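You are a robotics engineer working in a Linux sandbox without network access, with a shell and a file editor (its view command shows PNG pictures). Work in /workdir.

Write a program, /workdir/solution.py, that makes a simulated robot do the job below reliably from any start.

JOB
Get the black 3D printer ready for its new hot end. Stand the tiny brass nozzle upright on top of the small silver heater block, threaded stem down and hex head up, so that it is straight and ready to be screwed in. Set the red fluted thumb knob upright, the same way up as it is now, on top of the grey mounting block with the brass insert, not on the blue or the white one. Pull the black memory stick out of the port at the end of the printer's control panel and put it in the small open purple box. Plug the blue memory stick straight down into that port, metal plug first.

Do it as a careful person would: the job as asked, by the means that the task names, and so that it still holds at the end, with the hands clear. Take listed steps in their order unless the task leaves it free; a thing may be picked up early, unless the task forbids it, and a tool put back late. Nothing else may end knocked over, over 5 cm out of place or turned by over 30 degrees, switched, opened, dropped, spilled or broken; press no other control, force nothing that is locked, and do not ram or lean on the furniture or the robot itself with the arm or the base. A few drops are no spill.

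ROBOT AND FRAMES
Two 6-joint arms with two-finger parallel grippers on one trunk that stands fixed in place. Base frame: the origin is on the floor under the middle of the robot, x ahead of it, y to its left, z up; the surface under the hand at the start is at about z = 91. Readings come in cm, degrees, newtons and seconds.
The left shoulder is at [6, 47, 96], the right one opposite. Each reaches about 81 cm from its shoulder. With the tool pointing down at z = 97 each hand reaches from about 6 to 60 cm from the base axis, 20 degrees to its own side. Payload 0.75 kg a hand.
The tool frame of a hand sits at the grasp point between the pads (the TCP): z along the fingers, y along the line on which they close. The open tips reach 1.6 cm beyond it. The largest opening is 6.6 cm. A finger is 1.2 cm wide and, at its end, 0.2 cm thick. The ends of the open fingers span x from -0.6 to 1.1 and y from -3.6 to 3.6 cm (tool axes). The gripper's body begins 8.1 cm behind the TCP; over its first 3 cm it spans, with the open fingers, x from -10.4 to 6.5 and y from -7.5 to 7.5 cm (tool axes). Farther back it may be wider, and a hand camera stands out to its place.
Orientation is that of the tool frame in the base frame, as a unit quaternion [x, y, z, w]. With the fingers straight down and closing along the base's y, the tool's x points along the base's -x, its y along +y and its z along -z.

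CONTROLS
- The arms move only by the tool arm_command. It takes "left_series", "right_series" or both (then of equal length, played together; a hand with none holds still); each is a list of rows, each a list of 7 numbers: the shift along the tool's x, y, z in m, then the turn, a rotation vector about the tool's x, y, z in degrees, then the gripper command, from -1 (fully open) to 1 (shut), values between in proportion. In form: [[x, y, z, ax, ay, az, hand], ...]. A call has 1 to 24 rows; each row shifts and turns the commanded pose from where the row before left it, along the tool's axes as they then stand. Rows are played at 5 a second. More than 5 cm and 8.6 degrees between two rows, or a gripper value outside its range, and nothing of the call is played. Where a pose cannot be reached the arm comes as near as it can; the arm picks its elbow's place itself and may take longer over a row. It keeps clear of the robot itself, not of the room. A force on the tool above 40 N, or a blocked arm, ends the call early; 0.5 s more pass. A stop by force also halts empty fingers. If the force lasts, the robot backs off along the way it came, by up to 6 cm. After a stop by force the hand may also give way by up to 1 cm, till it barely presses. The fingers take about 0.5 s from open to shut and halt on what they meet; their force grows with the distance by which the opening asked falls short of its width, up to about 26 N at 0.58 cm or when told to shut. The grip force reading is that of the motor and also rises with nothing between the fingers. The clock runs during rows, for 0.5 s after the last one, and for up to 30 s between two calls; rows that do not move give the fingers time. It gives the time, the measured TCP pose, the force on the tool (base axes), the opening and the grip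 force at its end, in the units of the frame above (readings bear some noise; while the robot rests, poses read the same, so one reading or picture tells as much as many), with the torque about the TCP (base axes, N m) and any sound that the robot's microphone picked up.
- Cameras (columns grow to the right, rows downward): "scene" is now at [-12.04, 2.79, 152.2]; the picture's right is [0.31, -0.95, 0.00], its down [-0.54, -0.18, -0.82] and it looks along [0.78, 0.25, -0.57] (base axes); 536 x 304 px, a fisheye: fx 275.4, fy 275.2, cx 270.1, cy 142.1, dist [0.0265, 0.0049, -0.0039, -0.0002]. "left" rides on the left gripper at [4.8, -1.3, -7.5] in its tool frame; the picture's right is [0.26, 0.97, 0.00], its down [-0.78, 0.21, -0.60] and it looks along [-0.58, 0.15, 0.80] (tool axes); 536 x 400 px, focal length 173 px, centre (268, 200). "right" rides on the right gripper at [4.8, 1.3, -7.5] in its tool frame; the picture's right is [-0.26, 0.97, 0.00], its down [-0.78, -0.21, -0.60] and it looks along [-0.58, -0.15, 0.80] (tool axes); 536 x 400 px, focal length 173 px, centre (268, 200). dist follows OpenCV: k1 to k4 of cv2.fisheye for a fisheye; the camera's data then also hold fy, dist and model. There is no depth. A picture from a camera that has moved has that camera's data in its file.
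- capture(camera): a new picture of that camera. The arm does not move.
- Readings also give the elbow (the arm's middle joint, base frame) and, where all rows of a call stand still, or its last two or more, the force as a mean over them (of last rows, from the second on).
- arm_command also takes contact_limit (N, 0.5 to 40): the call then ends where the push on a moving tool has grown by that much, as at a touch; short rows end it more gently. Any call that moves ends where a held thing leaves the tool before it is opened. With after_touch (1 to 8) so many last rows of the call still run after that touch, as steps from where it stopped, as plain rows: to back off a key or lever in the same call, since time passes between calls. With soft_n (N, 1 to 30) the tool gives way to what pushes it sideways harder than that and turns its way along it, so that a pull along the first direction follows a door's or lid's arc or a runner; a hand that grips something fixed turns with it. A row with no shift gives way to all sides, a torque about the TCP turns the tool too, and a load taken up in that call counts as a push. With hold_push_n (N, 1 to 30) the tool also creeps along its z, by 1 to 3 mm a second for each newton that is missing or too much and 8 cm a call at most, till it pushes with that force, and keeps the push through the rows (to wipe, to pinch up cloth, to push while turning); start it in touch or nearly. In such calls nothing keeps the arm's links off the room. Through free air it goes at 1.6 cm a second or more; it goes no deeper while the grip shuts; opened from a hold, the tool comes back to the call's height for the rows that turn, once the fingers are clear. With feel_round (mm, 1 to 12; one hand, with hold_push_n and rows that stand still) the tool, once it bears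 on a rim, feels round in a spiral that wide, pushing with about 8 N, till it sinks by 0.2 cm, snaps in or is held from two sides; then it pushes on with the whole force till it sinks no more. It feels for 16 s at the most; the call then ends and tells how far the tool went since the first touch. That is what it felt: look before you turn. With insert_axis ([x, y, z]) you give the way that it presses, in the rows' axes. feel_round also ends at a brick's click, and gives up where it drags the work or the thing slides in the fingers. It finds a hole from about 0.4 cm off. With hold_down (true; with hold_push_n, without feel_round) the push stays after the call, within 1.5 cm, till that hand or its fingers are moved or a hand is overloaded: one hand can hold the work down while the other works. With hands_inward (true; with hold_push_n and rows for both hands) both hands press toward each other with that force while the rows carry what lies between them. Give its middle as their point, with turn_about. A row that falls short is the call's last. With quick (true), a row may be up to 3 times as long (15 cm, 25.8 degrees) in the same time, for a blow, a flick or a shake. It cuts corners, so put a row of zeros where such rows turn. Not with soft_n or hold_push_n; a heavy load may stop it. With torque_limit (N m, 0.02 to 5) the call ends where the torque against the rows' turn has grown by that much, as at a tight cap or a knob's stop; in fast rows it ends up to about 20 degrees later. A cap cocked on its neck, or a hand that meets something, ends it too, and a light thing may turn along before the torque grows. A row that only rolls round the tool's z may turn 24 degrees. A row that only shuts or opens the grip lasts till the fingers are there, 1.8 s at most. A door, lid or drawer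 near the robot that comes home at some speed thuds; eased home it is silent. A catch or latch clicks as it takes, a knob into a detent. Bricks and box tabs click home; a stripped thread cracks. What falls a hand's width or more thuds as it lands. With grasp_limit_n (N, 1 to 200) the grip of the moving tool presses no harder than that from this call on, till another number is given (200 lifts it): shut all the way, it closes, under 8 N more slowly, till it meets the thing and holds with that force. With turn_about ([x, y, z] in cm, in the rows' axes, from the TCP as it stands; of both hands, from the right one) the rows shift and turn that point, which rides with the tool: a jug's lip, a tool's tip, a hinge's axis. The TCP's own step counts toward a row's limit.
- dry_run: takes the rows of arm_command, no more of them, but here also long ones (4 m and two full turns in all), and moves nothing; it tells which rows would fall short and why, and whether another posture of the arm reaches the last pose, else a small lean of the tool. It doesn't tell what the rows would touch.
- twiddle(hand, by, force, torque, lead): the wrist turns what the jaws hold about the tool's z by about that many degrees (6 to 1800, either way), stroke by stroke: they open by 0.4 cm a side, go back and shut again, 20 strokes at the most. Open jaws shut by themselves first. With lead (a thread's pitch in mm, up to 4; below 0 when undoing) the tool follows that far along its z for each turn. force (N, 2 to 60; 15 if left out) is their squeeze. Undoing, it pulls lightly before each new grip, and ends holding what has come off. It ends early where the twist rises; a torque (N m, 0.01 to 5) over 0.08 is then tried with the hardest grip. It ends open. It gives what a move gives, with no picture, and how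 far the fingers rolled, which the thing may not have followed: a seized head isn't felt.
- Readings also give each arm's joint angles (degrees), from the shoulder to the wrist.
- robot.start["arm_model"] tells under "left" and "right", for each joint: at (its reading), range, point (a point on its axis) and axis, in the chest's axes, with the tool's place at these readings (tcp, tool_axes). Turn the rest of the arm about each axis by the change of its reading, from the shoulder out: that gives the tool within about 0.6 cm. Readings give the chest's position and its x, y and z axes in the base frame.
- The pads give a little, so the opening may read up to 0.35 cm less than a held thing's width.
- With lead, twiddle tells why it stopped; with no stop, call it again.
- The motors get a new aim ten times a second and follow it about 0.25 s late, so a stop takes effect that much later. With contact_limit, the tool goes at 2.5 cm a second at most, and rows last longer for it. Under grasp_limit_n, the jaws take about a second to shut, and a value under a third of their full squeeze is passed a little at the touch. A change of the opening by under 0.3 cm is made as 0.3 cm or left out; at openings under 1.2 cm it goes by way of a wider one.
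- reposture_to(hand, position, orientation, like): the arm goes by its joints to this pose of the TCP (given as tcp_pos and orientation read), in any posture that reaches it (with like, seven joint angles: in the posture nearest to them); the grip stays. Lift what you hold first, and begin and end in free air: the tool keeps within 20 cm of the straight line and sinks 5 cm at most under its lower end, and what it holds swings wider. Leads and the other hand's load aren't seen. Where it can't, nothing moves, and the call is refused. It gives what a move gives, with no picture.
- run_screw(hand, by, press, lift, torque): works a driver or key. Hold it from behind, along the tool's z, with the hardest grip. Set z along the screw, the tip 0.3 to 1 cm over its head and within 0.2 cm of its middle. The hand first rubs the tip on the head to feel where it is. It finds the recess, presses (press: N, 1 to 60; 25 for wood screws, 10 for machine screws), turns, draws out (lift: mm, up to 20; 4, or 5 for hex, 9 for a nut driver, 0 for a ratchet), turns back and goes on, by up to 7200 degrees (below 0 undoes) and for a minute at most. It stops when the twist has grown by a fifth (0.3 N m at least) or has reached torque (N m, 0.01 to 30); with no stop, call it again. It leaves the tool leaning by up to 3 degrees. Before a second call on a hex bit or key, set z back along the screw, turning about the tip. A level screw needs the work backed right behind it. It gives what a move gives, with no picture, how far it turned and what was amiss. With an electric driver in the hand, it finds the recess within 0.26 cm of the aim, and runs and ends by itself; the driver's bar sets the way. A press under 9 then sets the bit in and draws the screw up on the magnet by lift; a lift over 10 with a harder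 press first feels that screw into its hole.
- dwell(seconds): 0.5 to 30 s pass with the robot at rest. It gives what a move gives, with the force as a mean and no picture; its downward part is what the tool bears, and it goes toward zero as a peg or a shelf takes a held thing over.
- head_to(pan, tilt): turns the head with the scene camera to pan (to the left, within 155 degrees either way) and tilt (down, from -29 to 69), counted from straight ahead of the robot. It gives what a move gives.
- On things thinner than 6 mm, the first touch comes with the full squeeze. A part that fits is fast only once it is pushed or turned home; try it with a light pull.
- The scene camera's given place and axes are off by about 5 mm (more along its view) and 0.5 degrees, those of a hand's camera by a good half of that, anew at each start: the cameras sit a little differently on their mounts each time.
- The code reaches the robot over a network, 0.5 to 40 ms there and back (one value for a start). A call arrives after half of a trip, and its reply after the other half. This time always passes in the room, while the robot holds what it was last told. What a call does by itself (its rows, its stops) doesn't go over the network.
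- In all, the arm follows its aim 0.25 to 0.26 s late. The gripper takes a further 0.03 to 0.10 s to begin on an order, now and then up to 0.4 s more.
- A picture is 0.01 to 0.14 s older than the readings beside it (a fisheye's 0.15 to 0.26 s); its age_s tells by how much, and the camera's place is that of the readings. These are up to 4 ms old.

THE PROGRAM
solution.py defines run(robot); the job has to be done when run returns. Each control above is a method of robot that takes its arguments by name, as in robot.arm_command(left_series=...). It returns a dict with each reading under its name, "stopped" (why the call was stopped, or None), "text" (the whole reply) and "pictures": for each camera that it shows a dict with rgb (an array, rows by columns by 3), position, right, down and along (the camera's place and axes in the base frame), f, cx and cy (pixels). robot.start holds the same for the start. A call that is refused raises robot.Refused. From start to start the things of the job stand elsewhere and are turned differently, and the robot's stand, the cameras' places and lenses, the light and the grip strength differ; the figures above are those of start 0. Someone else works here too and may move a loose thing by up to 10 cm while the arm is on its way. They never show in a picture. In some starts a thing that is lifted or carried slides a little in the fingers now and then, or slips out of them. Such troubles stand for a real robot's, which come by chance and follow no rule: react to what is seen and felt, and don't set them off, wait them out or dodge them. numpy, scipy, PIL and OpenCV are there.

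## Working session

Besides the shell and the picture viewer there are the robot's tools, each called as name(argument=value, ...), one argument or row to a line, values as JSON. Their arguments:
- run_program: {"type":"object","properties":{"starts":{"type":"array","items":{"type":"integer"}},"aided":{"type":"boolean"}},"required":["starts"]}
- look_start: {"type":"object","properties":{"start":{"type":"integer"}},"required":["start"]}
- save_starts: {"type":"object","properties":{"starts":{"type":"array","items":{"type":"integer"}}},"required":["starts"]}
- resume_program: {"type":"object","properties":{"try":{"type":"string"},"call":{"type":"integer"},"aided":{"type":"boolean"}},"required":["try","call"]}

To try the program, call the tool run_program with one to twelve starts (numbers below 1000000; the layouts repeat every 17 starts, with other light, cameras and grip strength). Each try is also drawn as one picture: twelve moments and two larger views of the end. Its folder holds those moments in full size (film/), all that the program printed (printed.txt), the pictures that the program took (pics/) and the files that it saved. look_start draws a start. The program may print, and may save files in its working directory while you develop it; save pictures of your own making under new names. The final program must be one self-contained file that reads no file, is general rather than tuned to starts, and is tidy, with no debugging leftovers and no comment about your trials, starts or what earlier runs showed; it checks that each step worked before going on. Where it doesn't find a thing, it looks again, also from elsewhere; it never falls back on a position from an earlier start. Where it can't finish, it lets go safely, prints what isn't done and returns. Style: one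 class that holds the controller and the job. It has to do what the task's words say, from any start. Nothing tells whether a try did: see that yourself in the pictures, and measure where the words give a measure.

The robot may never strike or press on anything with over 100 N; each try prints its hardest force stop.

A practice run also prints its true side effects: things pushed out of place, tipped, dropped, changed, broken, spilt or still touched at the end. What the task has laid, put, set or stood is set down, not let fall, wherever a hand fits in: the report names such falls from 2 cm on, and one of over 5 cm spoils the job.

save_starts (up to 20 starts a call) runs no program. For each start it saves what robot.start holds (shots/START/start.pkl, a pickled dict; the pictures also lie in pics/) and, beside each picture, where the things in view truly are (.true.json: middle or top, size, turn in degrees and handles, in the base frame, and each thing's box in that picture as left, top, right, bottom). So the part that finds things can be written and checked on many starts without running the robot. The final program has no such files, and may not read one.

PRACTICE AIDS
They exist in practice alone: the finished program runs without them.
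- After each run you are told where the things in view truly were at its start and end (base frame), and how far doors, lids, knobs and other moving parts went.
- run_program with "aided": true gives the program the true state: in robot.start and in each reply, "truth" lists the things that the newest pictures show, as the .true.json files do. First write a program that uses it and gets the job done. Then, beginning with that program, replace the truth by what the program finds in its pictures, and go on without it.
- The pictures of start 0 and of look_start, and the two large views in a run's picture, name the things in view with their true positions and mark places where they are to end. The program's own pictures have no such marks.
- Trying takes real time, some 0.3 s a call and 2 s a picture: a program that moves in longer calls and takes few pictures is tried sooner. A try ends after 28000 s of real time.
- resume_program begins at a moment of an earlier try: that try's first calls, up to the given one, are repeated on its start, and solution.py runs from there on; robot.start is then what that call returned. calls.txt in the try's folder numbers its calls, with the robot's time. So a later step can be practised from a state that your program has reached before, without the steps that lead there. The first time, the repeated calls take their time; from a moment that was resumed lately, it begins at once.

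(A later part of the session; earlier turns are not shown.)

```bash
cd /workdir; cat dev/src/60_move.py dev/src/80_job.py dev/src/90_main.py
```

```text
    # ------------------------------------------------------------ moving

    def send(self, arm, rows):
        """Play rows; returns why they were stopped, if they were."""
        for first in range(0, len(rows), 24):
            series = {f"{arm.hand}_series": [[*map(float, row), arm.grip] for row in rows[first:first + 24]]}
            reply = self.note(self.robot.arm_command(**series))
            if reply["stopped"]:
                arm.play = np.eye(6)[1]
                return reply["stopped"]
        return None

    def follow(self, arm, path, pace=3.0):
        """Go through joint readings, pace cm a row; returns why the arm stopped, if it did.

        A stretched arm may take its own friction for a blow, so it gets a second go.
        """
        corners = np.array([arm.joints, *path])
        stopped = self.send(arm, self.rows_for(arm, path, pace))
        if stopped and arm.joints[2] < 40 * DEG:
            leg = sweep(np.linspace(corners[:-1], corners[1:], 30), arm.joints).min(0).argmin()
            stopped = self.send(arm, self.rows_for(arm, path[leg:], pace))
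        return stopped

    @staticmethod
    def rows_for(arm, path, pace):
        """The rows for a way through joint readings. Each joint is led by its friction band."""
        def command(joints):
            bearing = 1 + np.multiply.outer(radius_of(arm, joints) / 55 - 1, (0, 1.2, 0, 0, 0, 0))
            return forward(arm, joints + bearing * (arm.play * SLACK - DROOP))

        if np.isnan(path).any():
            raise RuntimeError("the way is out of reach")
        poses, start = [command(arm.joints)], arm.joints
        for goal in path:
            before = arm.play
            arm.play = np.where(np.abs(goal - start) > 0.04 * DEG, np.sign(goal - start), before)
            if arm.play[1] != before[1]:
                poses.append(command(start))
            share = np.linspace(0, 1, 9)[:, None]
            probes = command(start + share * (goal - start))
            steps = np.array([to_twist(invert(a) @ b) for a, b in zip(probes, probes[1:])])
            count = int(8 * max(norm(steps[:, :3]).max() / pace, norm(steps[:, 3:]).max() / (2.2 * pace * DEG))) + 1
            poses += list(command(start + np.linspace(0, 1, count + 1)[1:, None] * (goal - start)))
            start = goal
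        rows = [to_twist(invert(a) @ b) / np.repeat((100, DEG), 3) for a, b in zip(poses, poses[1:])]
        return rows + [np.zeros(6)]

    def glide(self, arm, goal, pace=1.2):
        """Move the tool along a straight line."""
        start = self.tool(arm)
        error = pose_error(start, goal)
        count = int(max(norm(error[:3]) / 2.5, norm(error[3:]) / (10 * DEG))) + 1
        path = readings_for(arm, np.array([nudge(start, error * (k + 1) / count) for k in range(count)]))
        return self.follow(arm, path, pace)

    def settle(self, arm, goal):
        """Bring the hand a little over a tool pose, so that lowering the shoulder alone will take it there."""
        return self.follow(arm, [above(arm, goal, NEAR)], 0.8) or self.trim(arm, goal)

    def trim(self, arm, goal):
        """Correct the other joints until the shoulder's arc leads the fingers, or their load's foot, to a tool pose."""
        joints, point = readings_for(arm, goal), arm.load.pose[:3, 3] if arm.load else PAD
        for _ in range(4):
            frames = true_frames(arm, np.where(np.arange(6) == 1, joints, arm.joints))
            centres, axes = joint_lines(frames)
            rates = np.cross(axes, apply(frames[-1], point) - centres).T
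            error = apply(goal, point) - apply(frames[-1], point)
            error -= rates[:, 1] * error[2] / rates[2, 1]
            if norm(error) < (0.08 if arm.load else 0.12):
                break
            weights = np.array((0.2, 5, 0, 1, 1, 0))
            step = weights * np.linalg.lstsq(rates * weights, error, rcond=1e-3)[0]
            stopped = self.follow(arm, [arm.joints + 0.8 * step * (1, 0, 1, 1, 1, 1)], 0.6)
            if stopped:
                return stopped
        return None

    def sink(self, arm, depth):
        """Lower the hand by the shoulder alone. Returns how far it went."""
        before = apply(self.tool(arm), PAD)[2]
        self.follow(arm, [raised(arm, arm.joints, -depth)], 0.25)
        return before - apply(self.tool(arm), PAD)[2]

    def height_over(self, arm, goal):
        return (apply(self.tool(arm), PAD) - apply(goal, PAD))[2]

    def open_to(self, arm, width):
        arm.grip = float(np.clip(1 - width / 3.3, -1, 1))
        self.send(arm, [np.zeros(6)] * 3)

    def route(self, arm, goal):
        """The shortest of some ways to a posture that leave room all along, or else the roomiest."""
        def around(joints):
            """A posture, and the same lifted, drawn in, tucked away and swung aside."""
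            postures = [joints + np.array((0, -lift - fold, fold, 0, 0, 0)) * DEG for lift in (0, 5, 12) for fold in (0, 22)]
            postures.append(np.r_[joints[0], arm.home[1:5], joints[5]])
            postures = [posture + (swing * DEG, 0, 0, 0, 0, 0) for swing in (0, -14, 14) for posture in postures]
            return [tuple(joints)] + [tuple(posture) for posture in postures[1:] if effort(arm, posture) < np.inf]

        @functools.cache
        def score(start, end):
            joints = np.linspace(start, end, int(sweep(start, end) / 2.5) + 2)
            wanted = np.minimum(2.0, (end_room + 0.1 * sweep(joints[:, None], ends) - 0.3).min(1))
            return min((spare(joints) - wanted).min(), 0.0)

        spare = functools.partial(room, arm, widths=arm.width, obstacles=self.obstacles(arm), floor=BENCH + 1.5)
        ends = np.array([arm.joints, goal])
        end_room = spare(ends)
        ways = [(tuple(arm.joints), out, back, tuple(goal)) for out in around(arm.joints) for back in around(goal)]
        best, best_score = None, -1.5
        for way in sorted(ways, key=lambda way: sweep(way[:-1], way[1:]).sum()):
            legs = (way[:2], way[2:], way[1:3])
            if all(score(*leg) > best_score + 0.05 for leg in legs):
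                best, best_score = np.array(list(dict.fromkeys(way))[1:]), min(score(*leg) for leg in legs)
        return best

    def travel(self, arm, joints):
        """Go to a posture. The other arm makes room if its hand is free."""
        other, way = self.other(arm), self.route(arm, joints)
        if not other.load and (way is None or norm((forward(arm, joints) - forward(other, other.joints))[:3, 3]) < 38):
            self.park(other)
            way = self.route(arm, joints)
        if way is None:
            raise RuntimeError("there is no clear way")
        if self.follow(arm, way):
            raise RuntimeError("the arm met something")

    def park(self, arm):
        if norm(arm.joints - arm.home) > 0.2:
            way = self.route(arm, arm.home)
            if way is None or self.follow(arm, way):
                raise RuntimeError("the arm cannot withdraw")

    def view_from(self, point, arms, height, yaw=0.0, lean=20.0, heading=None):
        """Look at a point from about height cm, with the hand turned and leaning about as wished.

        Its turn is either a yaw from the arm's own direction or a heading in the base frame.
        """
        options = []
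        for arm in arms:
            bearing = np.arctan2(*(point - arm.shoulder)[1::-1]) / DEG
            yaws, leans = np.arange(-90, 91, 15), np.arange(0, 61, 10)
            astray = yaws - (yaw if heading is None else heading - bearing)
            wish = ((astray[:, None] / 30) ** 2 + ((leans - lean) / 20) ** 2).ravel()
            for extra in (0, 4, 9):
                postures = readings_for(arm, pinch([point], bearing + yaws, leans, -height - extra))
                costs = effort(arm, postures) + wish + extra / 4 + 0.004 * sweep(arm.joints, postures)
                options += [(cost, arm, joints) for cost, joints in zip(costs, postures)
                            if np.isfinite(cost) and joints[2] > 35 * DEG]
        solids = self.bodies(*set(self.things) - {"printer"})
        for _, arm, joints in sorted(options, key=lambda option: option[0])[:120]:
            eye = apply(true_frames(arm, joints)[-1], (4.8, 0, -7.5))
            spare = room(arm, joints[None], 6.6, self.bodies(arm.load and arm.load.thing.name), BENCH + 5)
            if spare > 1.5 and not hidden(solids, eye, point[None])[0]:
                if distance(arm_shape(self.other(arm)), np.linspace(eye, point, 8), 20).min() < 14:
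                    self.park(self.other(arm))
                if not arm.load:
                    arm.grip = -1.0
                self.travel(arm, joints)
                return self.look(arm.hand)
        return None

    # ------------------------------------------------------------ the job

    def survey(self):
        """Find the printer, then look the bench over from above; this also calibrates both arms."""
        printer = self.things["printer"]
        for camera in ("scene", "left", "right"):
            self.study(camera, self.robot.start["pictures"][camera])
        for pan in (0, -25, 25):
            if printer.merit < 0.5:
                self.note(self.robot.head_to(pan=pan, tilt=40))
                self.look("scene")
        for arm in self.arms.values():
            self.attempt(self.park, arm)
        self.note(self.robot.head_to(pan=0, tilt=42))
        self.look("scene")
        for hand, x, y, height, yaw in (("right", 0, 5, 15, -20), ("right", -3, 14, 17, 35), ("left", 5, 11, 17, 0),
                                        ("left", -4, 24, 15, 40), ("left", 8, 27, 15, -35)) if printer.spot else ():
            self.attempt(self.view_from, apply(printer.spot.pose, (x, y, 1)), [self.arms[hand]], height, yaw)
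        if printer.merit < 0.55:
            raise RuntimeError("the printer is not in sight")
        printer.merit = 1.0
        return True

    def stands(self, thing):
        """Whether a thing is seen to stand upright on the middle of its stand."""
        stand, top = self.things[STANDS[thing.name][0]], STANDS[thing.name][1]
        if stand.last_place is None:
            self.find(stand)
        self.find(thing)
        offset = thing.spot.pose[:3, 3] - np.r_[stand.last_place[:2], BENCH + top]
        return norm(offset[:2]) < 0.45 * stand.reach and abs(offset[2]) < 0.4 and thing.spot.pose[2, 2] > np.cos(8 * DEG)

    def revisit(self, thing):
        """Look at a thing again. If it no longer shows in its place, it will have to be found anew."""
        if thing.spot and self.view_from(apply(thing.spot.pose, thing.centre), self.arms.values(), 8) is not thing.seen:
            thing.merit = min(thing.merit, 0.5)

    def goals_on(self, target, goals):
        self.find(target)
        return on(target.spot.pose, goals)

    def stand(self, thing):
        """Stand a thing upright on its stand."""
        stand, goals = self.things[STANDS[thing.name][0]], upright(STANDS[thing.name][1])
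        arm = self.holder(thing) or self.fetch(thing, grips_of(thing.name), lambda: self.goals_on(stand, goals),
                                               self.arms.values())
        self.put(arm, stand, goals)

    def port_grip(self):
        """The arm and the grip that bring a stick to the port most easily, even if it is held askew."""
        grips, obstacles, ways = tail_grips(), self.bodies("blue stick", "black stick"), []
        for arm in self.arms.values():
            costs = grips.cost + sum(np.minimum(ease(arm, self.seat() @ turn("y", skew * DEG) @ grips.poses,
                                                     grips.width + GAP, obstacles), 30) for skew in (-7, 0, 7))
            ways.append((costs.min(), arm, grips.poses[costs.argmin()]))
        return min(ways, key=lambda way: way[0])[1:]

    def over_port(self, arm, grip):
        """Look at the port, ready to take what is in it."""
        self.open_to(arm, 3.6)
        self.travel(arm, above(arm, self.seat() @ grip, HOVER))
        return self.look(arm.hand)

    def unplug(self, arm, stick, grip):
        """Grip the stick that sits in the port and pull it out."""
        self.over_port(arm, grip)
        pose = self.seat() @ self.askew
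        self.follow(arm, [above(arm, pose @ grip, LIFT)], 1.2)
        self.close_in(arm, pose @ grip)
        self.grasp(arm, stick, pose, grip, 0.9)
        self.in_port = None
        self.pull(arm)
        self.rise(arm, pose @ grip)

    def pull(self, arm):
        """Draw the held stick straight up out of the port."""
        tool = self.tool(arm)
        for _ in range(8):
            self.sink(arm, -0.8)
            if self.height_over(arm, tool) > DEPTH + 0.4:
                return
        self.leave_in_port(arm)
        raise RuntimeError("the stick does not come out")

    def leave_in_port(self, arm):
        stick = arm.load.thing
        self.let_go(arm)
        self.in_port, self.askew, stick.spot = stick.name, np.eye(4), None
        self.rise(arm, self.tool(arm))

    def stowed(self, stick):
        """Whether a stick is seen to lie in the box."""
        box, opening = self.things["box"], block(np.linspace(-3, 3, 25), np.linspace(-2, 2, 17), [2.56])
        for yaw in (0, 45) if stick.name != self.in_port else ():
            self.find(box)
            view = self.view_from(apply(box.spot.pose, box.centre), self.arms.values(), 11, yaw, 10)
            if view and box.seen is view:
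                points = apply(box.spot.pose, opening)
                clear = in_sight(view, points) & ~hidden(view.screens, view.pose[:3, 3], points, 0.3)
                foreign = ~likeness(sample(view.image, project(view, points)[None]), PAINTS["purple"])[0]
                if np.mean(clear & foreign) > 0.08:
                    self.forget(stick)
                    stick.merit = 1.0
                    return True
        stick.merit = min(stick.merit, 0.5) if stick.spot else 0.0
        return False

    def stow(self, stick):
        """Pull a stick out of the port and lay it in the box."""
        box, goals, arm = self.things["box"], laid(stick, 0.25, (-12, 0, 12, 168, 180, 192)), self.holder(stick)
        if not arm and (stick.tumbled or stick.failed_grips):
            self.in_port = stick.name if self.sight_port(self.over_port(*self.port_grip())) is None else None
        if not arm and self.in_port:
            self.forget(stick)
            plan = self.plan(stick, self.seat(), tail_grips(), self.goals_on(box, goals), self.arms.values())
            arm, grip = (plan.arm, plan.grip) if plan else self.port_grip()
            self.unplug(arm, stick, grip)
        arm = arm or self.fetch(stick, grips_of(stick.name), lambda: self.goals_on(box, goals), self.arms.values())
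        self.put(arm, box, goals)

    def meetings(self, taker, grip):
        """Poses of a stick in the air, over the open bench, at which an arm can take it by a grip."""
        places = apply(self.things["printer"].spot.pose, block((-12, -6, 0), (13, 19, 25, 31, 37), [14]))
        tools = pinch(places, range(0, 360, 30), range(0, 91, 15), 0.9)
        tools = (tools[:, None] @ turn("z", np.array((0, 90, -90)) * DEG)).reshape(-1, 4, 4)
        joints, before = readings_for(taker, tools), readings_for(taker, tools @ shift(z=-8))
        tools = tools[(effort(taker, joints) < 4) & np.isfinite(effort(taker, before)) & (before[:, 1] < joints[:, 1])]
        costs = ease(taker, tools, np.full(len(tools), 4.4), self.bodies("blue stick"))
        return select(choices(tools @ invert(grip), costs), np.isfinite(costs))

    def hand_over(self, giver, taker, grip, meetings):
        """Pass a stick from one hand to the other."""
        load, stick = giver.load, giver.load.thing

        def sighted():
            self.look(giver.hand)
            stick.spot = place = spot(self.tool(giver) @ load.pose, 0.25, 3)
            self.look(taker.hand)
            stick.spot = None
            return place.pose

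        self.look(giver.hand)
        way = self.way_to(giver, meetings)
        self.travel(giver, readings_for(giver, way.goal @ way.grip))
        self.open_to(taker, 4.4)
        self.travel(taker, raised(taker, readings_for(taker, self.tool(giver) @ load.pose @ grip @ shift(z=-8)), 2))
        self.follow(taker, [raised(taker, readings_for(taker, sighted() @ grip @ shift(z=-3.5)), 1.3)], 1.2)
        pose = sighted()
        self.close_in(taker, pose @ grip)
        self.grasp(taker, stick, pose, grip, 0.9)
        giver.load = None
        self.open_to(giver, load.width + 1.8)
        self.glide(giver, self.tool(giver) @ shift(z=-6))

    def insert(self, arm):
        """Feed the plug into the port and push it home. Where it lands on the rim, see how far off and try again.

        The hand aims a little short, as it drifts outward when it comes down and presses.
        """
        load, aim = arm.load, -0.12 * unit((self.seat()[:3, 3] - arm.shoulder) * (1, 1, 0))
        goal = self.hover(arm, self.things["printer"], choices((SEAT @ shift(z=DEPTH))[None]))
        self.follow(arm, [above(arm, goal @ invert(load.pose), LIFT)], 1.2)
        seat = self.sight_port(self.look(arm.hand))
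        seat = self.seat() if seat is None else seat
        for _ in range(8):
            self.land(arm, shift(*aim + DEPTH * Z) @ seat @ invert(load.pose))
            if (self.tool(arm) @ load.pose)[2, 3] < seat[2, 3] + 0.7 * DEPTH:
                if self.push_home(arm):
                    return
            else:
                self.sight_foot(self.look(arm.hand), load, seat[2, 3] + DEPTH)
                aim -= np.clip(0.4 * (self.tool(arm) @ load.pose - seat)[:3, 3], -0.1, 0.1) * (1, 1, 0)
            self.pull(arm)
        self.rise(arm, self.tool(arm))
        raise RuntimeError("the plug does not go into the port")

    def land(self, arm, tool):
        """Come down on a tool pose as exactly as can be, and press lightly."""
        self.settle(arm, tool)
        if self.height_over(arm, tool) > 0.7:
            self.sink(arm, self.height_over(arm, tool) - 0.4)
            self.trim(arm, tool)
        self.sink(arm, self.height_over(arm, tool) + 0.3)
        self.press(arm, 2)

    def push_home(self, arm):
        """Push the held stick firmly down, harder if it stays high. Returns whether it was seen in and left there."""
        for limit in (0.3, 0.55):
            self.press(arm, 5)
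            self.look(arm.hand)
            pose = invert(self.seat()) @ self.tool(arm) @ arm.load.pose
            if pose[2, 2] < np.cos(10 * DEG):
                break
            if pose[2, 3] < limit * DEPTH:
                self.straighten(arm)
                self.leave_in_port(arm)
                return True
        return False

    def straighten(self, arm):
        """Ease the push, and bring the tail of the held stick over the middle of the port."""
        self.sink(arm, -0.1)
        offset = apply(self.tool(arm) @ arm.load.pose, TAIL) - apply(self.seat(), TAIL)
        self.trim(arm, shift(*-offset[:2]) @ self.tool(arm))

    def plugged(self, stick):
        """Whether a stick is seen to sit in the port, straight and right down."""
        if self.in_port != stick.name:
            return False
        pose = self.sight_plugged(stick)
        if pose is None:
            self.in_port = None
            self.lose(stick, self.seat()[:3, 3])
            return False
        self.askew = invert(self.seat()) @ pose
        return self.askew[2, 3] < 0.3 * DEPTH and self.askew[2, 2] > np.cos(5.5 * DEG)

    def plug(self, stick):
        """Plug a stick in. The arm that reaches it on the bench hands it to the one that reaches the port."""
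        taker, grip = self.port_grip()
        giver = self.other(taker)
        if self.in_port == stick.name:
            self.unplug(taker, stick, grip)
        elif self.in_port:
            raise LookupError("the port is not free")
        if not taker.load:
            meetings = self.meetings(taker, grip)
            self.park(taker)
            if not giver.load:
                self.fetch(stick, sharing(grips_of(stick.name), giver, taker, grip), lambda: meetings, [giver])
            self.hand_over(giver, taker, grip, meetings)
        self.park(giver)
        return self.insert(taker)

    def attempt(self, action, *arguments):
        """Run an action. Returns its result, or None after saying what went wrong."""
        try:
            return action(*arguments)
        except (RuntimeError, ValueError, self.robot.Refused) as trouble:
            print(f"Trouble: {trouble}.")
            return None

    def achieve(self, thing, holds, work):
        """Work on a thing until its step is seen to hold. Returns whether it does."""
        try:
            for count in range(6):
                if not self.holder(thing) and self.attempt(holds, thing):
                    return True
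                self.attempt(work, thing)
                if count % 2:
                    self.attempt(self.unload)
            return not self.holder(thing) and self.attempt(holds, thing)
        except LookupError as trouble:
            print(f"Trouble: {trouble}.")
            self.attempt(self.unload)
            return False

    def run(self):
        steps = (("nozzle", self.stands, self.stand, "stand the nozzle on the heater block"),
                 ("knob", self.stands, self.stand, "set the knob on the grey block"),
                 ("black stick", self.stowed, self.stow, "put the black stick in the box"),
                 ("blue stick", self.plugged, self.plug, "plug the blue stick in"))
        undone = [text for *_, text in steps]
        surveyed = self.attempt(self.survey) or self.attempt(self.survey)
        for checking in (False, True) if surveyed else ():
            for name in STANDS if checking else ():
                self.attempt(self.revisit, self.things[name])
            undone = [text for name, holds, work, text in steps if not self.achieve(self.things[name], holds, work)]
        self.attempt(self.unload)
        for arm in self.arms.values():
            if arm.load:
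                self.attempt(self.abandon, arm)
            self.attempt(self.park, arm)
        print("Not done: " + "; ".join(undone) + "." if undone else "The printer is ready.")


def run(robot):
    Job(robot).run()
```

```bash
cd /workdir; cat dev/src/00_head.py dev/src/10_geometry.py dev/src/20_shapes.py
```

```text
"""Ready the 3D printer for its new hot end.

Lengths are in cm and angles in radians. A pose is a 4 x 4 matrix in the base frame.
"""
import functools
import itertools
from types import SimpleNamespace

import cv2
import numpy as np
from scipy.spatial import ConvexHull
from scipy.spatial.transform import Rotation

# ---------------------------------------------------------------- geometry

X, Y, Z = np.eye(3)
DEG = np.pi / 180


def shift(x=0.0, y=0.0, z=0.0):
    pose = np.eye(4)
    pose[:3, 3] = x, y, z
    return pose


def turn(axis, angle):
    """Rotation (or a stack of them) about the x, y or z axis."""
    angle = np.asarray(angle, float)
    i, j = {"x": (1, 2), "y": (2, 0), "z": (0, 1)}[axis]
    pose = np.tile(np.eye(4), angle.shape + (1, 1))
    pose[..., i, i] = pose[..., j, j] = np.cos(angle)
    pose[..., j, i] = np.sin(angle)
    pose[..., i, j] = -np.sin(angle)
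    return pose


def frame(rotation, position):
    pose = np.eye(4)
    pose[:3, :3], pose[:3, 3] = rotation, position
    return pose


def invert(pose):
    return np.linalg.inv(pose)


def apply(pose, points):
    return np.asarray(points) @ np.swapaxes(pose[..., :3, :3], -1, -2) + (
        pose[:3, 3] if pose.ndim == 2 else pose[..., None, :3, 3])


def from_twist(twist):
    """The pose given by a shift and a rotation vector."""
    return frame(cv2.Rodrigues(np.array(twist[3:], float))[0], twist[:3])


def to_twist(pose):
    return np.r_[pose[:3, 3], Rotation.from_matrix(pose[:3, :3]).as_rotvec()]


def pose_error(pose, goal):
    """Shift and rotation vector that lead from pose to goal, in base axes."""
    return np.r_[goal[:3, 3] - pose[:3, 3], to_twist(goal @ invert(pose))[3:]]


def nudge(pose, step):
    """Shift a pose and turn it about its own origin, in base axes."""
    return frame(from_twist(step)[:3, :3] @ pose[:3, :3], pose[:3, 3] + step[:3])


def adjoint(pose):
    """Matrix that turns a twist in a pose's own frame into one about the base's origin."""
    rotation, matrix = pose[:3, :3], np.zeros((6, 6))
    matrix[:3, :3] = matrix[3:, 3:] = rotation
    matrix[:3, 3:] = np.cross(pose[:3, 3], rotation.T).T
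    return matrix


def norm(vectors):
    return np.linalg.norm(vectors, axis=-1)


def unit(vectors):
    return vectors / np.maximum(norm(vectors), 1e-12)[..., None]


def solid(points, paint=None):
    """A convex body. Its paint says how its outline shows in a picture."""
    points = np.asarray(points, float)
    hull = ConvexHull(points)
    planes, face = np.unique(hull.equations.round(5) + 0.0, axis=0, return_inverse=True)
    face = face.ravel()
    edges = np.array([(*np.delete(corners, k), face[i], face[j])
                      for i, corners in enumerate(hull.simplices)
                      for k, j in enumerate(hull.neighbors[i]) if j > i and face[i] != face[j]])
    middle = (points.min(0) + points.max(0)) / 2
    return SimpleNamespace(points=points, planes=planes, ends=edges[:, :2], faces=edges[:, 2:],
                           middle=middle, radius=norm(points - middle).max(), paint=paint)


def moved(shape, pose):
    """A shape (a list of solids) put at a pose."""
    return [SimpleNamespace(**{**vars(part), "points": apply(pose, part.points),
                               "planes": part.planes @ invert(pose), "middle": apply(pose, part.middle)})
            for part in shape]


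def prism(outline, bottom, top):
    return np.array([(x, y, z) for z in (bottom, top) for x, y in outline])


def polygon(radius, sides=16, phase=0.0):
    angles = phase + np.arange(sides) * 2 * np.pi / sides
    return radius * np.c_[np.cos(angles), np.sin(angles)]


def rounded(length, width, radius):
    arc = polygon(radius, 12)[:4] + (length / 2 - radius, width / 2 - radius)
    return np.vstack([arc * sign for sign in ((1, 1), (-1, 1), (-1, -1), (1, -1))])


def block(xs, ys, zs):
    return np.array(list(itertools.product(xs, ys, zs)), float)


def scatter(shape, spacing):
    """Points all over a shape, its corners among them."""
    points = [part.points for part in shape]
    for a, b in itertools.chain(*(itertools.combinations(part.points, 2) for part in shape)):
        points.append(np.linspace(a, b, int(2 * norm(b - a) / spacing) + 2))
    points = np.vstack(points)
    first = np.unique(np.round(points / spacing), axis=0, return_index=True)[1]
    return points[np.union1d(first, np.arange(sum(len(part.points) for part in shape)))]


def distance(shape, points, limit=8.0):
    """Lower bound of each point's distance from a shape (negative inside), up to a limit."""
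    result = np.full(len(points), limit)
    low, high = points.min(0), points.max(0)
    for part in shape:
        near, far = part.points.min(0) - limit, part.points.max(0) + limit
        if (near < high).all() and (far > low).all():
            close = np.flatnonzero(((points > near) & (points < far)).all(1))
            gap = (part.planes[:, :3] @ points[close].T + part.planes[:, 3:]).max(0, initial=-np.inf)
            result[close] = np.minimum(result[close], gap)
    return result


def crossing(part, eye, points, margin=0.0):
    """Where the ray from eye (0) through each point (1) enters a solid; inf if it misses."""
    start = part.planes[:, :3] @ eye + part.planes[:, 3] - margin
    rate = (points - eye) @ part.planes[:, :3].T
    reach = -start / np.where(np.abs(rate) < 1e-9, 1e-9, rate)
    enter = np.where(rate <= -1e-9, reach, 0.0).max(1, initial=0.0)
    leave = np.where(rate > -1e-9, reach, np.inf).min(1)
    return np.where(enter < leave, enter, np.inf)


def hidden(shape, eye, points, margin=0.0):
    """Which points lie behind a shape, as seen from eye."""
    result = np.zeros(len(points), bool)
    rays = points - eye
    for part in shape:
        along = np.clip(rays @ (part.middle - eye) / (rays * rays).sum(1), 0, 1)
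        if (norm(eye + along[:, None] * rays - part.middle) < part.radius + 2 * margin).any():
            result |= crossing(part, eye, points, margin) < 0.995
    return result


# ---------------------------------------------------------------- arm kinematics
# Joints are heading, shoulder, elbow, forearm roll, wrist pitch and tool roll,
# all zero with the arm straight up.

JOINT_AXES = "zyyzyz"


def link_frames(arm, joints):
    """Frames at the six joints and the tool frame, for one posture or a stack of them."""
    joints = np.asarray(joints, float)
    pose, frames = shift(*arm.shoulder), []
    for i, length in enumerate((0, arm.upper, arm.fore, 0, 0, arm.tool)):
        pose = pose @ turn(JOINT_AXES[i], joints[..., i])
        frames.append(pose)
        pose = pose @ shift(z=length)
    return frames + [pose]


def forward(arm, joints):
    return link_frames(arm, joints)[-1]


def inverse(arm, pose):
    """Elbow-up joints for a tool pose or a stack of them; NaN where it is out of reach."""
    wrist = pose[..., :3, 3] - arm.tool * pose[..., :3, 2] - arm.shoulder
    heading = np.arctan2(wrist[..., 1], wrist[..., 0])
    bend = (norm(wrist) ** 2 - arm.upper ** 2 - arm.fore ** 2) / (2 * arm.upper * arm.fore)
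    elbow = np.arccos(np.where(np.abs(bend) <= 1, bend, np.nan))
    shoulder = (np.arctan2(norm(wrist[..., :2]), wrist[..., 2])
                - np.arctan2(arm.fore * np.sin(elbow), arm.upper + arm.fore * np.cos(elbow)))
    rest = turn("y", -shoulder - elbow) @ turn("z", -heading) @ pose
    return np.stack([heading, shoulder, elbow, np.arctan2(rest[..., 1, 2], rest[..., 0, 2]),
                     np.arccos(np.clip(rest[..., 2, 2], -1, 1)),
                     np.arctan2(rest[..., 2, 1], -rest[..., 2, 0])], -1)


def joint_lines(frames):
    """A point on each joint's axis, and the axis."""
    return (np.array([pose[:3, 3] for pose in frames[:6]]),
            np.array([pose[:3, "xyz".index(axis)] for pose, axis in zip(frames, JOINT_AXES)]))


def arm_geometry(start, hand):
    """Link lengths and joint limits from the robot's own arm model."""
    model, real = start["arm_model"][hand], [0, 1, 3, 4, 5, 6]
    points = np.array(model["point"])[real] + start["chest position"]
    tcp = np.add(model["tcp"], start["chest position"])
    arm = SimpleNamespace(hand=hand, shoulder=points[1], upper=norm(points[2] - points[1]),
                          fore=norm(points[4] - points[2]), tool=norm(tcp - points[4]))
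    joints = inverse(arm, frame(np.transpose(model["tool_axes"]), tcp))
    signs = np.sign((joint_lines(link_frames(arm, joints))[1] * np.array(model["axis"])[real]).sum(1))
    travel = (np.array(model["range"])[real] - np.array(model["at"])[real, None]) * DEG
    arm.limits = np.sort(joints[:, None] + signs[:, None] * travel, axis=1)
    return arm
# ---------------------------------------------------------------- what things look like


def paint(mix, hue=(0, 180), saturation=(0.28, 1), value=(0.2, 9), inset=0.0, signed=True, shady=False):
    """A colour: its range, the mix of channels that is higher on it than on its ground, whether that
    can be relied on, how far inside (px) its edges show, and whether a shadow on the bench looks like it."""
    return dict(mix=np.array(mix, float), hue=hue, saturation=saturation, value=value,
                inset=inset, signed=signed, shady=shady)


PAINTS = {
    "red": paint((1, -0.7, -0.5), (357, 15), inset=0.28),
    "blue": paint((-1, 0, 0.9), (222, 16), inset=0.58),
    "held blue": paint((-1, 0, 0.9), (222, 16), inset=0.1),
    "purple": paint((0, -1.2, 0.9), (265, 22), value=(0.1, 9), inset=0.3),
    "brass": paint((0.6, 0.4, -1.1), (43, 17), (0.2, 1), inset=0.2),
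    "held brass": paint((0.15, 0.05, -0.9), (43, 180), (0, 1), (0, 9), inset=0.1),
    "orange": paint((1, 0, -1), (20, 12)),
    "green": paint((-1, 1.5, -0.5), (130, 30), (0.2, 1)),
    "cyan": paint((-1, 0, 1), (202, 18), (0.15, 1)),
    "grey": paint((-0.4, -0.4, -0.4), saturation=(0, 0.25), value=(0.3, 0.84), inset=0.12, shady=True),
    "black": paint((-0.33, -0.33, -0.33), saturation=(0, 1), value=(0, 0.4), inset=0.12),
    "silver": paint((0.33, 0.33, 0.33), saturation=(0, 0.35), value=(0.36, 9), inset=-0.1),
    "bench": paint((0.33, 0.33, 0.33), saturation=(0, 0.18), value=(0.7, 9)),
    "steel": paint((0.5, 0.5, 0.5), saturation=(0, 0.25), value=(0.3, 9), signed=False, shady=True),
}

BENCH = 91.0
SEAT, DEPTH = shift(z=5.5) @ turn("z", np.pi), 1.0  # a plugged stick in the printer's frame, and how deep it sits
TAIL = 3.9 * Z  # where a stick is held to be pushed or pulled
STANDS = {"nozzle": ("heater", 1.05), "knob": ("grey block", 2.0)}  # what is to stand on what, and how high


def knob_shape():
    plate = prism([(2 * a - 0.17 * s * b, 2 * b + 0.17 * s * a) for a, b in polygon(1, 4) for s in (1, -1)], 0, 1.12)
    return [solid(plate, "red"), solid(apply(turn("z", np.pi / 4), plate), "red"),
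            solid(prism(polygon(0.9), 1.12, 1.96), "red")]


def nozzle_shape(colour):
    head = np.vstack([prism(polygon(0.46, 6), 1.14, 1.55), prism(polygon(0.08, 6), 1.55, 1.98)])
    return [solid(prism(polygon(0.29, 12), 0, 1.14), colour), solid(head, colour)]


def stick_shape(colour, metal="steel"):
    """Upright, with the end of its plug at the origin."""
    half = np.array((0.89, 0.45, 2.0))
    body = np.vstack([block(*np.outer(half - 0.19 * (1 - axis), (-1, 1))) for axis in (X, Y, Z)])
    return [solid(body + 3.2 * Z, colour), solid(block((-0.6, 0.6), (-0.225, 0.225), (0, 1.2)), metal)]


def heater_shape():
    return [solid(block((-0.98, 0.98), (-0.98, 0.98), (0, 1.0)), "steel")] + [
        solid(prism(polygon(0.3, 10) + middle, 1.08, 1.1), "steel") for middle in ((-0.4, 0), (0.5, 0.5))]


def mount_shape():
    return [solid(np.vstack([prism(rounded(4.2, 3.0, 0.41), 0, 1), prism(rounded(4.41, 3.21, 0.52), 0.11, 1.74),
                             prism(rounded(3.97, 2.77, 0.3), 1, 1.96)]), "grey"),
            solid(prism(polygon(0.44, 12), 1.97, 2.1), "brass")]


def box_shape():
    return [solid(prism(rounded(7.22, 5.18, 0.49), 0, 2.56), "purple")]


def box_walls():
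    return [solid(block((-3.6, 3.6), (side * 2.32, side * 2.6), (0, 2.56))) for side in (1, -1)] + [
        solid(block((side * 3.33, side * 3.61), (-2.6, 2.6), (0, 2.56))) for side in (1, -1)]


def printer_shape():
    """With the bench under its port at the origin, and the panel running along x."""
    panel = [(x, y, z) for x in (4, 34.2) for y, z in ((5.95, 0.4), (-1.5, 6.75), (-1.5, 0.4))]
    parts = [block((-0.95, 0.95), (-0.6, 0.6), (5.5, 6.4)), block((-2.5, 2.5), (-1.5, 1.5), (2, 5.5)), panel,
             block((-6, 36), (-57, -1.5), (2, 6)), block((-0.5, 30.5), (-44, -12.5), (6, 10)),
             block((-10, 40), (-38, -24), (28, 37)), block((-7, 37), (-38, -32), (60, 64))]
    for x in (-6.8, 36.8):
        parts += [block((x - 1, x + 1), (-5.2, -2.4), (4, 7.5)), block((0.9 * x - 0.9, 0.9 * x + 3.9), (-6.6, -1.8), (0, 2)),
                  np.vstack([block((x - 0.6, x + 0.6), (y - 0.7, y + 0.7), [z]) for y, z in ((-3.9, 7), (-34, 59.5))]),
                  block((0.9 * x + 0.2, 0.9 * x + 2.8), (-37, -32), (6, 62))]
    return [solid(points) for points in parts]


def marks_shape():
    """The number plate and the buttons on the printer's panel."""
    marks = (((6.1, -0.05, 5.25), block((-1.13, 1.13), (-1.13, 1.13), (-0.01, 0)), "cyan"),
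             ((7.6, 3.45, 3.27), prism(polygon(0.78), -0.27, 0), "orange"),
             ((11.6, 2.66, 3.9), prism(polygon(0.75), -0.27, 0), "green"),
             ((32, 3.14, 3.45), prism(polygon(0.89), -0.27, 0), "red"))
    return [solid(apply(shift(*place) @ turn("x", -40 * DEG), points), colour) for place, points, colour in marks]


def port_shape():
    """The bright ring round the port and the hole in it, in the frame of a stick that is plugged in."""
    return [solid(prism(rounded(2.0, 1.3, 0.25), DEPTH - 0.01, DEPTH), "silver"),
            solid(block((-0.7, 0.7), (-0.35, 0.35), (DEPTH, DEPTH + 0.01)), "black")]


@functools.lru_cache(maxsize=64)
def fingers_shape(width):
    """Both fingers, their ends first, in the tool frame."""
    neck = np.array([(-1.4, 0.36, -2), (1.77, 0.36, -2), (-1.4, 1.68, -2), (1.6, 1.68, -2)])
    end = np.vstack([block((-0.13, 0.85), (0.02, 0.16), [1.6]), neck])
    root = np.vstack([neck, block((-2.0, 2.3), (0.5, 2.3), [-3.6]),
                      block((-2.1, 3.0), (0.6, 2.4), (-5, -6.5)), block((-2.2, 2.2), (0.7, 2.4), [-8.1])])
    return [solid((points + (0, width / 2, 0)) * (1, side, 1), colour)
            for points, colour in ((end, "black"), (root, None)) for side in (1, -1)]


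def palm_shape(hand):
    """Rail, motor, camera and bracket, in the tool frame."""
    side = -1.3 if hand == "left" else 1.3
    return [solid(block((-2.3, 2.3), (-7.5, 7.5), (-11.2, -8.1))),
            solid(block((-3, 3), (-3.4, 3.4), (-20, -11))),
            solid(block((-10.4, -2), (-2.7, 2.7), (-14.5, -9.6))),
            solid(block((2, 6.5), (side - 1.2, side + 1.2), (-9.8, -7.4)))]


def kind(shape, rests, centre, reach):
    """What a thing looks like, the poses in which it may lie, its middle and its half size."""
    poses = []
    for tilt, yaws in rests:
        pose = tilt @ shift(*-np.array(centre, float))
        pose[2, 3] -= min(apply(pose, part.points)[:, 2].min() for part in shape)
        poses.append(turn("z", np.array(yaws) * DEG) @ pose)
    return SimpleNamespace(shape=shape, rests=poses, centre=np.array(centre, float), reach=reach)


def catalogue():
    level, flat, round_trip = np.eye(4), turn("x", 90 * DEG), range(0, 360, 15)
    lying = [(flat, round_trip), (turn("y", 90 * DEG), round_trip)]
    things = {
        "printer": kind(marks_shape(), [], (7.6, 3.45, 3.27), 0.7),
        "knob": kind(knob_shape(), [(level, (0, 15, 30)), (flat @ flat, (0, 15, 30))], (0, 0, 0.8), 1.7),
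        "box": kind(box_shape(), [(level, range(0, 180, 12))], (0, 0, 1.5), 3.0),
        "blue stick": kind(stick_shape("blue"), lying, (0, 0, 3.2), 1.2),
        "grey block": kind(mount_shape(), [(level, range(0, 180, 12))], (0, 0, 1.0), 1.8),
        "nozzle": kind(nozzle_shape("brass"), [(level, (0, 30)), (turn("x", 86 * DEG), round_trip)], (0, 0, 1.05), 0.5),
        "heater": kind(heater_shape(), [(level, round_trip)], (0, 0, 0.6), 1.1),
        "black stick": kind(stick_shape("black"), lying, (0, 0, 3.2), 1.2)}
    things["printer"].rests = [turn("z", np.arange(-40, 41, 5) * DEG) @ shift(-7.6, -3.45)]
    for name, thing in things.items():
        thing.name, thing.spot, thing.merit, thing.seen = name, None, 0.0, None
        thing.last_place, thing.tumbled, thing.refuted, thing.failed_grips = None, False, [], []
        thing.body, thing.held_shape = [solid(np.vstack([part.points for part in thing.shape]))], thing.shape
    things["nozzle"].held_shape = nozzle_shape("held brass")
    things["blue stick"].held_shape = stick_shape("held blue", "silver")
    things["printer"].body, things["box"].body = printer_shape(), box_walls()
    return things
```

```bash
cd /workdir; cat dev/src/40_reach.py; cat dev/e_drop.py; cat dev/plan_test.py | head -50
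```

```text
# ---------------------------------------------------------------- reach, room and grips

PAD = np.array((0.36, 0.0, 1.6))                             # middle of the fingers' ends, in the tool frame
TIP = block((-0.6, 1.1), (0, 0.25), (1.2, 1.6))              # what bears at a finger's end; more than shows
SLACK = np.array((0.12, 1.15, 0.25, 0.15, 0.15, 0.15)) * DEG  # half the band in which friction holds a joint
DROOP = np.array((0, 0.95, 0.0, 0, 0, 0)) * DEG              # middle of that band
HOVER = 7.0                                                  # how far off the hand looks before it closes in
LIFT = 2.5                                                   # how much of that way is straight up
NEAR = 1.0                                                   # how much of it is left to the shoulder alone
GAP = 1.1                                                    # how much wider than a thing the fingers open


def make_arm(start, hand):
    arm = arm_geometry(start, hand)
    arm.errors, arm.palm = arm_errors(), palm_shape(hand)
    arm.finger_points, arm.palm_points = scatter([solid(TIP), *fingers_shape(0.0)[::2]], 0.55), scatter(arm.palm, 1.6)
    arm.play, arm.grip, arm.load = np.zeros(6), -1.0, None
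    arm.home = np.array((-np.sign(arm.shoulder[1]) * 15, -28, 106, 0, 100, 0)) * DEG
    return arm


def arm_shape(arm):
    """The hand and the two long links as they stand."""
    frames = true_frames(arm, arm.joints)
    links = [moved([solid(block((-4.5, 4.5), (-4.5, 4.5), (-3, length + 3)))], frames[i])[0]
             for i, length in ((1, arm.upper), (2, arm.fore))]
    return moved(fingers_shape(round(arm.width, 2)) + arm.palm, frames[-1]) + links


def room(arm, joints, widths, obstacles, floor=None):
    """The least room to spare (cm) around an arm, for each of a stack of postures.

    With a floor, the arm's load counts too, and all of it has to stay above that height.
    """
    frames = true_frames(arm, joints)
    finger = arm.finger_points + np.reshape(widths, (-1, 1, 1)) / 2 * Y
    parts = [(apply(frames[-1], points), 0.1 + 0.05 * (PAD[2] - points[..., 2]))
             for points in (finger, finger * (1, -1, 1), arm.palm_points)]
    for i, skip in ((1, 5), (2, 1)):
        parts.append((np.linspace(frames[i][:, :3, 3], frames[i + 1][:, :3, 3], 11, axis=1)[:, skip:], 5.0))
    if arm.load and floor:
        parts.append((apply(frames[-1] @ arm.load.pose, arm.load.thing.body[0].points), 0.3))
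    spare = [(distance(obstacles, points.reshape(-1, 3), 7.5 if np.ndim(wanted) == 0 else 3.5)
              .reshape(points.shape[:2]) - wanted).min(1) for points, wanted in parts]
    if floor:
        spare += [points[..., 2].min(1) - floor for points, _ in parts]
    return np.min(spare, 0)


def effort(arm, joints):
    """How awkward postures are for an arm; inf where they are impossible."""
    _, _, elbow, forearm, wrist, roll = np.moveaxis(joints, -1, 0) / DEG
    poses, corners = true_frames(arm, joints)[-1], np.vstack([part.points for part in arm.palm])
    lowest = (poses[..., 2, :3] @ corners.T).min(-1) + poses[..., 2, 3] - BENCH
    with np.errstate(invalid="ignore"):
        fine = (((joints > arm.limits[:, 0] + 5 * DEG) & (joints < arm.limits[:, 1] - 5 * DEG)).all(-1)
                & (elbow > 17) & (wrist > 14) & (lowest > 0.7))
    cost = ((np.maximum(55 - elbow, 0) / 25) ** 2 + (np.maximum(35 - wrist, 0) / 15) ** 2 + (forearm / 70) ** 2
            + (roll / 130) ** 2 + (np.maximum(2.5 - lowest, 0) / 1.2) ** 2)
    return np.where(fine, cost, np.inf)


def sweep(joints, others):
    """About how far (cm) the hand swings between postures."""
    return (np.abs(np.subtract(others, joints)) * (60, 60, 40, 20, 22, 10)).sum(-1)


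def radius_of(arm, joints):
    return norm((forward(arm, joints)[..., :3, 3] - arm.shoulder)[..., :2])


def raised(arm, joints, height):
    """Readings with the hand lifted by the shoulder alone, which near the bench is straight up."""
    return joints - np.multiply.outer(height / radius_of(arm, joints), (0, 1, 0, 0, 0, 0))


def above(arm, poses, height, slant=0.0):
    """Readings on the way to or from tool poses: straight up at first, then back so that the camera sees the place.

    With a slant, the hand also draws back the way its fingers point, as beside a wall.
    """
    poses = poses.copy()
    poses[..., :2, 3] -= np.expand_dims(slant, -1) * np.clip(height - NEAR, 0, LIFT) * poses[..., :2, 2]
    if height <= LIFT:
        return raised(arm, readings_for(arm, poses), height)
    poses[..., :3, 3] += LIFT * Z + (height - LIFT) * unit(Z - poses[..., :3, 2] - 0.6 * poses[..., :3, 0])
    return readings_for(arm, poses)


def ease(arm, poses, widths, obstacles, slants=0.0):
    """What it costs an arm to work at each tool pose, and to come and go there; inf where it cannot."""
    cost, tightest = effort(arm, readings_for(arm, poses)), np.ones(len(poses))
    for height in (0, NEAR, LIFT, (LIFT + HOVER) / 2, HOVER):
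        joints = above(arm, poses, height, slants)
        live = np.isfinite(cost + effort(arm, joints))
        if live.any():
            tightest[live] = np.minimum(tightest[live], room(arm, joints[live], widths[live], obstacles))
        cost[~live | (tightest < -0.15)] = np.inf
    return cost + 3 * (1 - tightest) ** 2


def pinch(points, yaws, leans, depth):
    """Tool poses that close about points, from every yaw and lean (degrees), with the tips depth beyond them."""
    poses = (turn("z", np.array(yaws)[:, None] * DEG) @ turn("y", (180 - np.array(leans)) * DEG)
             @ shift(*depth * Z - PAD)).reshape(-1, 4, 4)
    return np.concatenate([shift(*point) @ poses for point in points])


def choices(poses, cost=0.0, width=0.0, slant=0.0):
    """A stack of poses, each with a cost and, for grips, the width held and the slant of the way there."""
    zeros = np.zeros(len(poses))
    return SimpleNamespace(poses=poses, cost=cost + zeros, width=width + zeros, slant=slant + zeros)


def grips_of(name):
    """The ways to hold a thing, as tool poses in its frame."""
    if name == "nozzle":
        poses = pinch([(0, 0, 1.35)], range(0, 360, 10), range(-140, 141, 7), 0.55)
        corner = (1 - np.cos(6 * np.arctan2(poses[:, 1, 1], poses[:, 0, 1]) + np.pi)) / 2
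        cost = 0.3 * corner + (np.arcsin(poses[:, 2, 0]) / DEG + 20) ** 2 / 40 ** 2
        shy = poses @ shift(z=-0.2)
        shy[:, :3, 3] -= 0.38 * np.sign(poses[:, 2, :1]) * poses[:, :3, 0]
        return choices(np.concatenate([poses, shy]), np.r_[cost, cost + 0.8], 0.85, np.repeat((0, 1), len(poses)))
    if name == "knob":
        poses = pinch([(0, 0, 0.55)], range(0, 360, 15), range(-56, 57, 7), 0.35)
        return choices(poses, (np.arcsin(poses[:, 2, 0]) / DEG + 10) ** 2 / 45 ** 2, 4.0)
    along = (4.2,) if name == "black stick" else (1.7, 2.0, 3.2)
    poses = pinch([(0, 0, z) for z in along], range(0, 360, 90), range(-180, 180, 6), 0.9)
    return choices(poses, 0.0, np.where(np.abs(poses[:, 0, 1]) > 0.5, 1.8, 0.9))


def tail_grips():
    """The ways to push or pull a stick: by its wide faces, from behind."""
    poses = pinch([TAIL], (0, 180), range(-36, 37, 6), 0.6)
    return choices(poses, (np.arcsin(poses[:, 2, 0]) / DEG + 15) ** 2 / 25 ** 2, 0.9)


def sharing(grips, arm, other, grip):
    """Those of an arm's grips that leave room for another arm to take the thing by a grip."""
    fingers = [solid(np.vstack([shut.points, wide.points])) for shut, wide in zip(fingers_shape(0.8), fingers_shape(4.4))]
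    finger = arm.finger_points + grips.width[:, None, None] / 2 * Y
    points = np.concatenate([finger, finger * (1, -1, 1), np.tile(arm.palm_points, (len(finger), 1, 1))], 1)
    gaps = distance(moved(fingers + other.palm, grip), apply(grips.poses, points).reshape(-1, 3))
    spare = (gaps.reshape(len(points), -1) - 0.2 * (PAD[2] - points[..., 2])).min(1)
    return select(choices(grips.poses, grips.cost + 25 * np.maximum(0.6 - spare, 0) ** 2, grips.width), spare > 0.1)


def fitting(grips, pose):
    """The grips that close level and from above on a thing at a pose, raised clear of the bench."""
    tools = pose @ grips.poses
    tools[:, 2, 3] += np.maximum(BENCH + 0.08 - apply(tools, TIP)[..., 2].min(1), 0)
    return select(choices(invert(pose) @ tools, grips.cost, grips.width, grips.slant),
                  (np.abs(tools[:, 2, 1]) < 0.1) & (tools[:, 2, 2] < -0.5))


def upright(height):
    """Goals for a thing that is to stand on the middle of another, turned any way."""
    return choices(shift(z=height) @ turn("z", np.arange(0, 360, 10) * DEG))


def laid(thing, height, headings):
    """Goals for a stick that is to be laid down plug first, the flatter the better."""
    poses, costs = [], []
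    for slope, roll in itertools.product(range(0, 61, 6), range(0, 360, 90)):
        pose = turn("y", (90 - slope) * DEG) @ turn("z", roll * DEG)
        pose = shift(-2.55, 0, height - apply(pose, thing.body[0].points)[:, 2].min()) @ pose
        poses.append(turn("z", np.array(headings) * DEG) @ pose)
        costs += [(slope / 22) ** 2] * len(headings)
    return choices(np.concatenate(poses), np.array(costs))


def grounded(thing, pose):
    """A thing's pose, shifted so that it rests at the origin."""
    return shift(*-pose[:2, 3], -apply(pose, thing.body[0].points)[:, 2].min()) @ pose


def on(pose, goals):
    """Goals given in a frame, in the base frame."""
    return choices(pose @ goals.poses, goals.cost)
def experiment(job):
    job.survey(); th = job.things['nozzle']; H = job.things['heater']
    arm = job.fetch(th, grips_of('nozzle'), lambda: job.goals_on(H, upright(1.05)), job.arms.values())
    a = float(np.random.default_rng(int(job.robot.start['left_tcp_pos'][0] * 1000)).uniform(0, 6.28))
    d = np.array((np.cos(a), np.sin(a))); d *= 1.12 / np.abs(d).max()
    job.put(arm, H, on(shift(*d, 0), upright(1.05)))
    say('DROPPED', tpose('nozzle'), tpose('heater'))
    print(job.achieve(th, job.stands, job.stand), tpose('nozzle'), tpose('heater'))
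exec(open('/workdir/dev/lib.py').read())
NOZ={0:(1.7,2.2),3:(-10.4,15.5),5:(-15,19.8),6:(-13.4,16),8:(-7.6,12),14:(-10.8,23.5)}
def setup(s):
    st=pickle.load(open(f'/workdir/shots/{s}/start.pkl','rb'))
    job=Job(SimpleNamespace(start=st)); T={}
    for f in glob.glob(f'/workdir/shots/{s}/**/*.true.json',recursive=True):
        for t in json.load(open(f))['things']:
            if t['name'] in NAMES: T[NAMES[t['name']]]=t
    P=truth_pose(T['printer']); job.things['printer'].spot=spot(P)
    for k,n in (('knob','knob'),('heater','heater'),('mount','grey block'),('box','box'),('nozzle','nozzle')):
        if k in T: job.things[n].spot=spot(truth_pose(T[k]))
    job.things['blue stick'].spot=spot(P@shift(-.6,31.7,.45)@turn('z',70*DEG)@turn('x',np.pi/2)@shift(z=-2.6))
    if 'nozzle' not in T: job.things['nozzle'].spot=spot(P@shift(*NOZ.get(s,(-5,15))))

    x,y,_=np.moveaxis(apply(invert(P),job.grid),-1,0); job.bare=(x>-16)&(x<22)&(y>-8)&(y<42)
    for a in job.arms.values(): a.joints=a.home
    return job
def show(p,pose):
    if not p: return 'None'
    d=lambda T:'lean %.0f az %.0f xz %.1f'%(np.arccos(-T[2,2])/DEG,np.arctan2(T[1,2],T[0,2])/DEG,T[2,0])
    return '%s %.1f [%s]->[%s]'%(p.arm.hand,p.cost,d(pose@p.grip),d(p.goal@p.grip))
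if __name__=='__main__':
  for s in map(int,sys.argv[1:]):
    job=setup(s)
    for n,(st,top) in STANDS.items():
        th=job.things[n]; t=time.time(); g=on(job.things[st].spot.pose,upright(top)); arms=list(job.arms.values())
        p=job.plan(th,th.spot.pose,grips_of(n),g,arms); o=show(p,th.spot.pose)+' %.1fs'%(time.time()-t)
        if not p or p.cost>9:
            p=job.plan_relay(th,grips_of(n),g,arms); o+=' RELAY '+show(p,th.spot.pose)+(str(p.goal[:2,3]) if p else '')+' %.1fs'%(time.time()-t)
        print(s,n,o)
        if p: th.spot=spot(g.poses[0])
```

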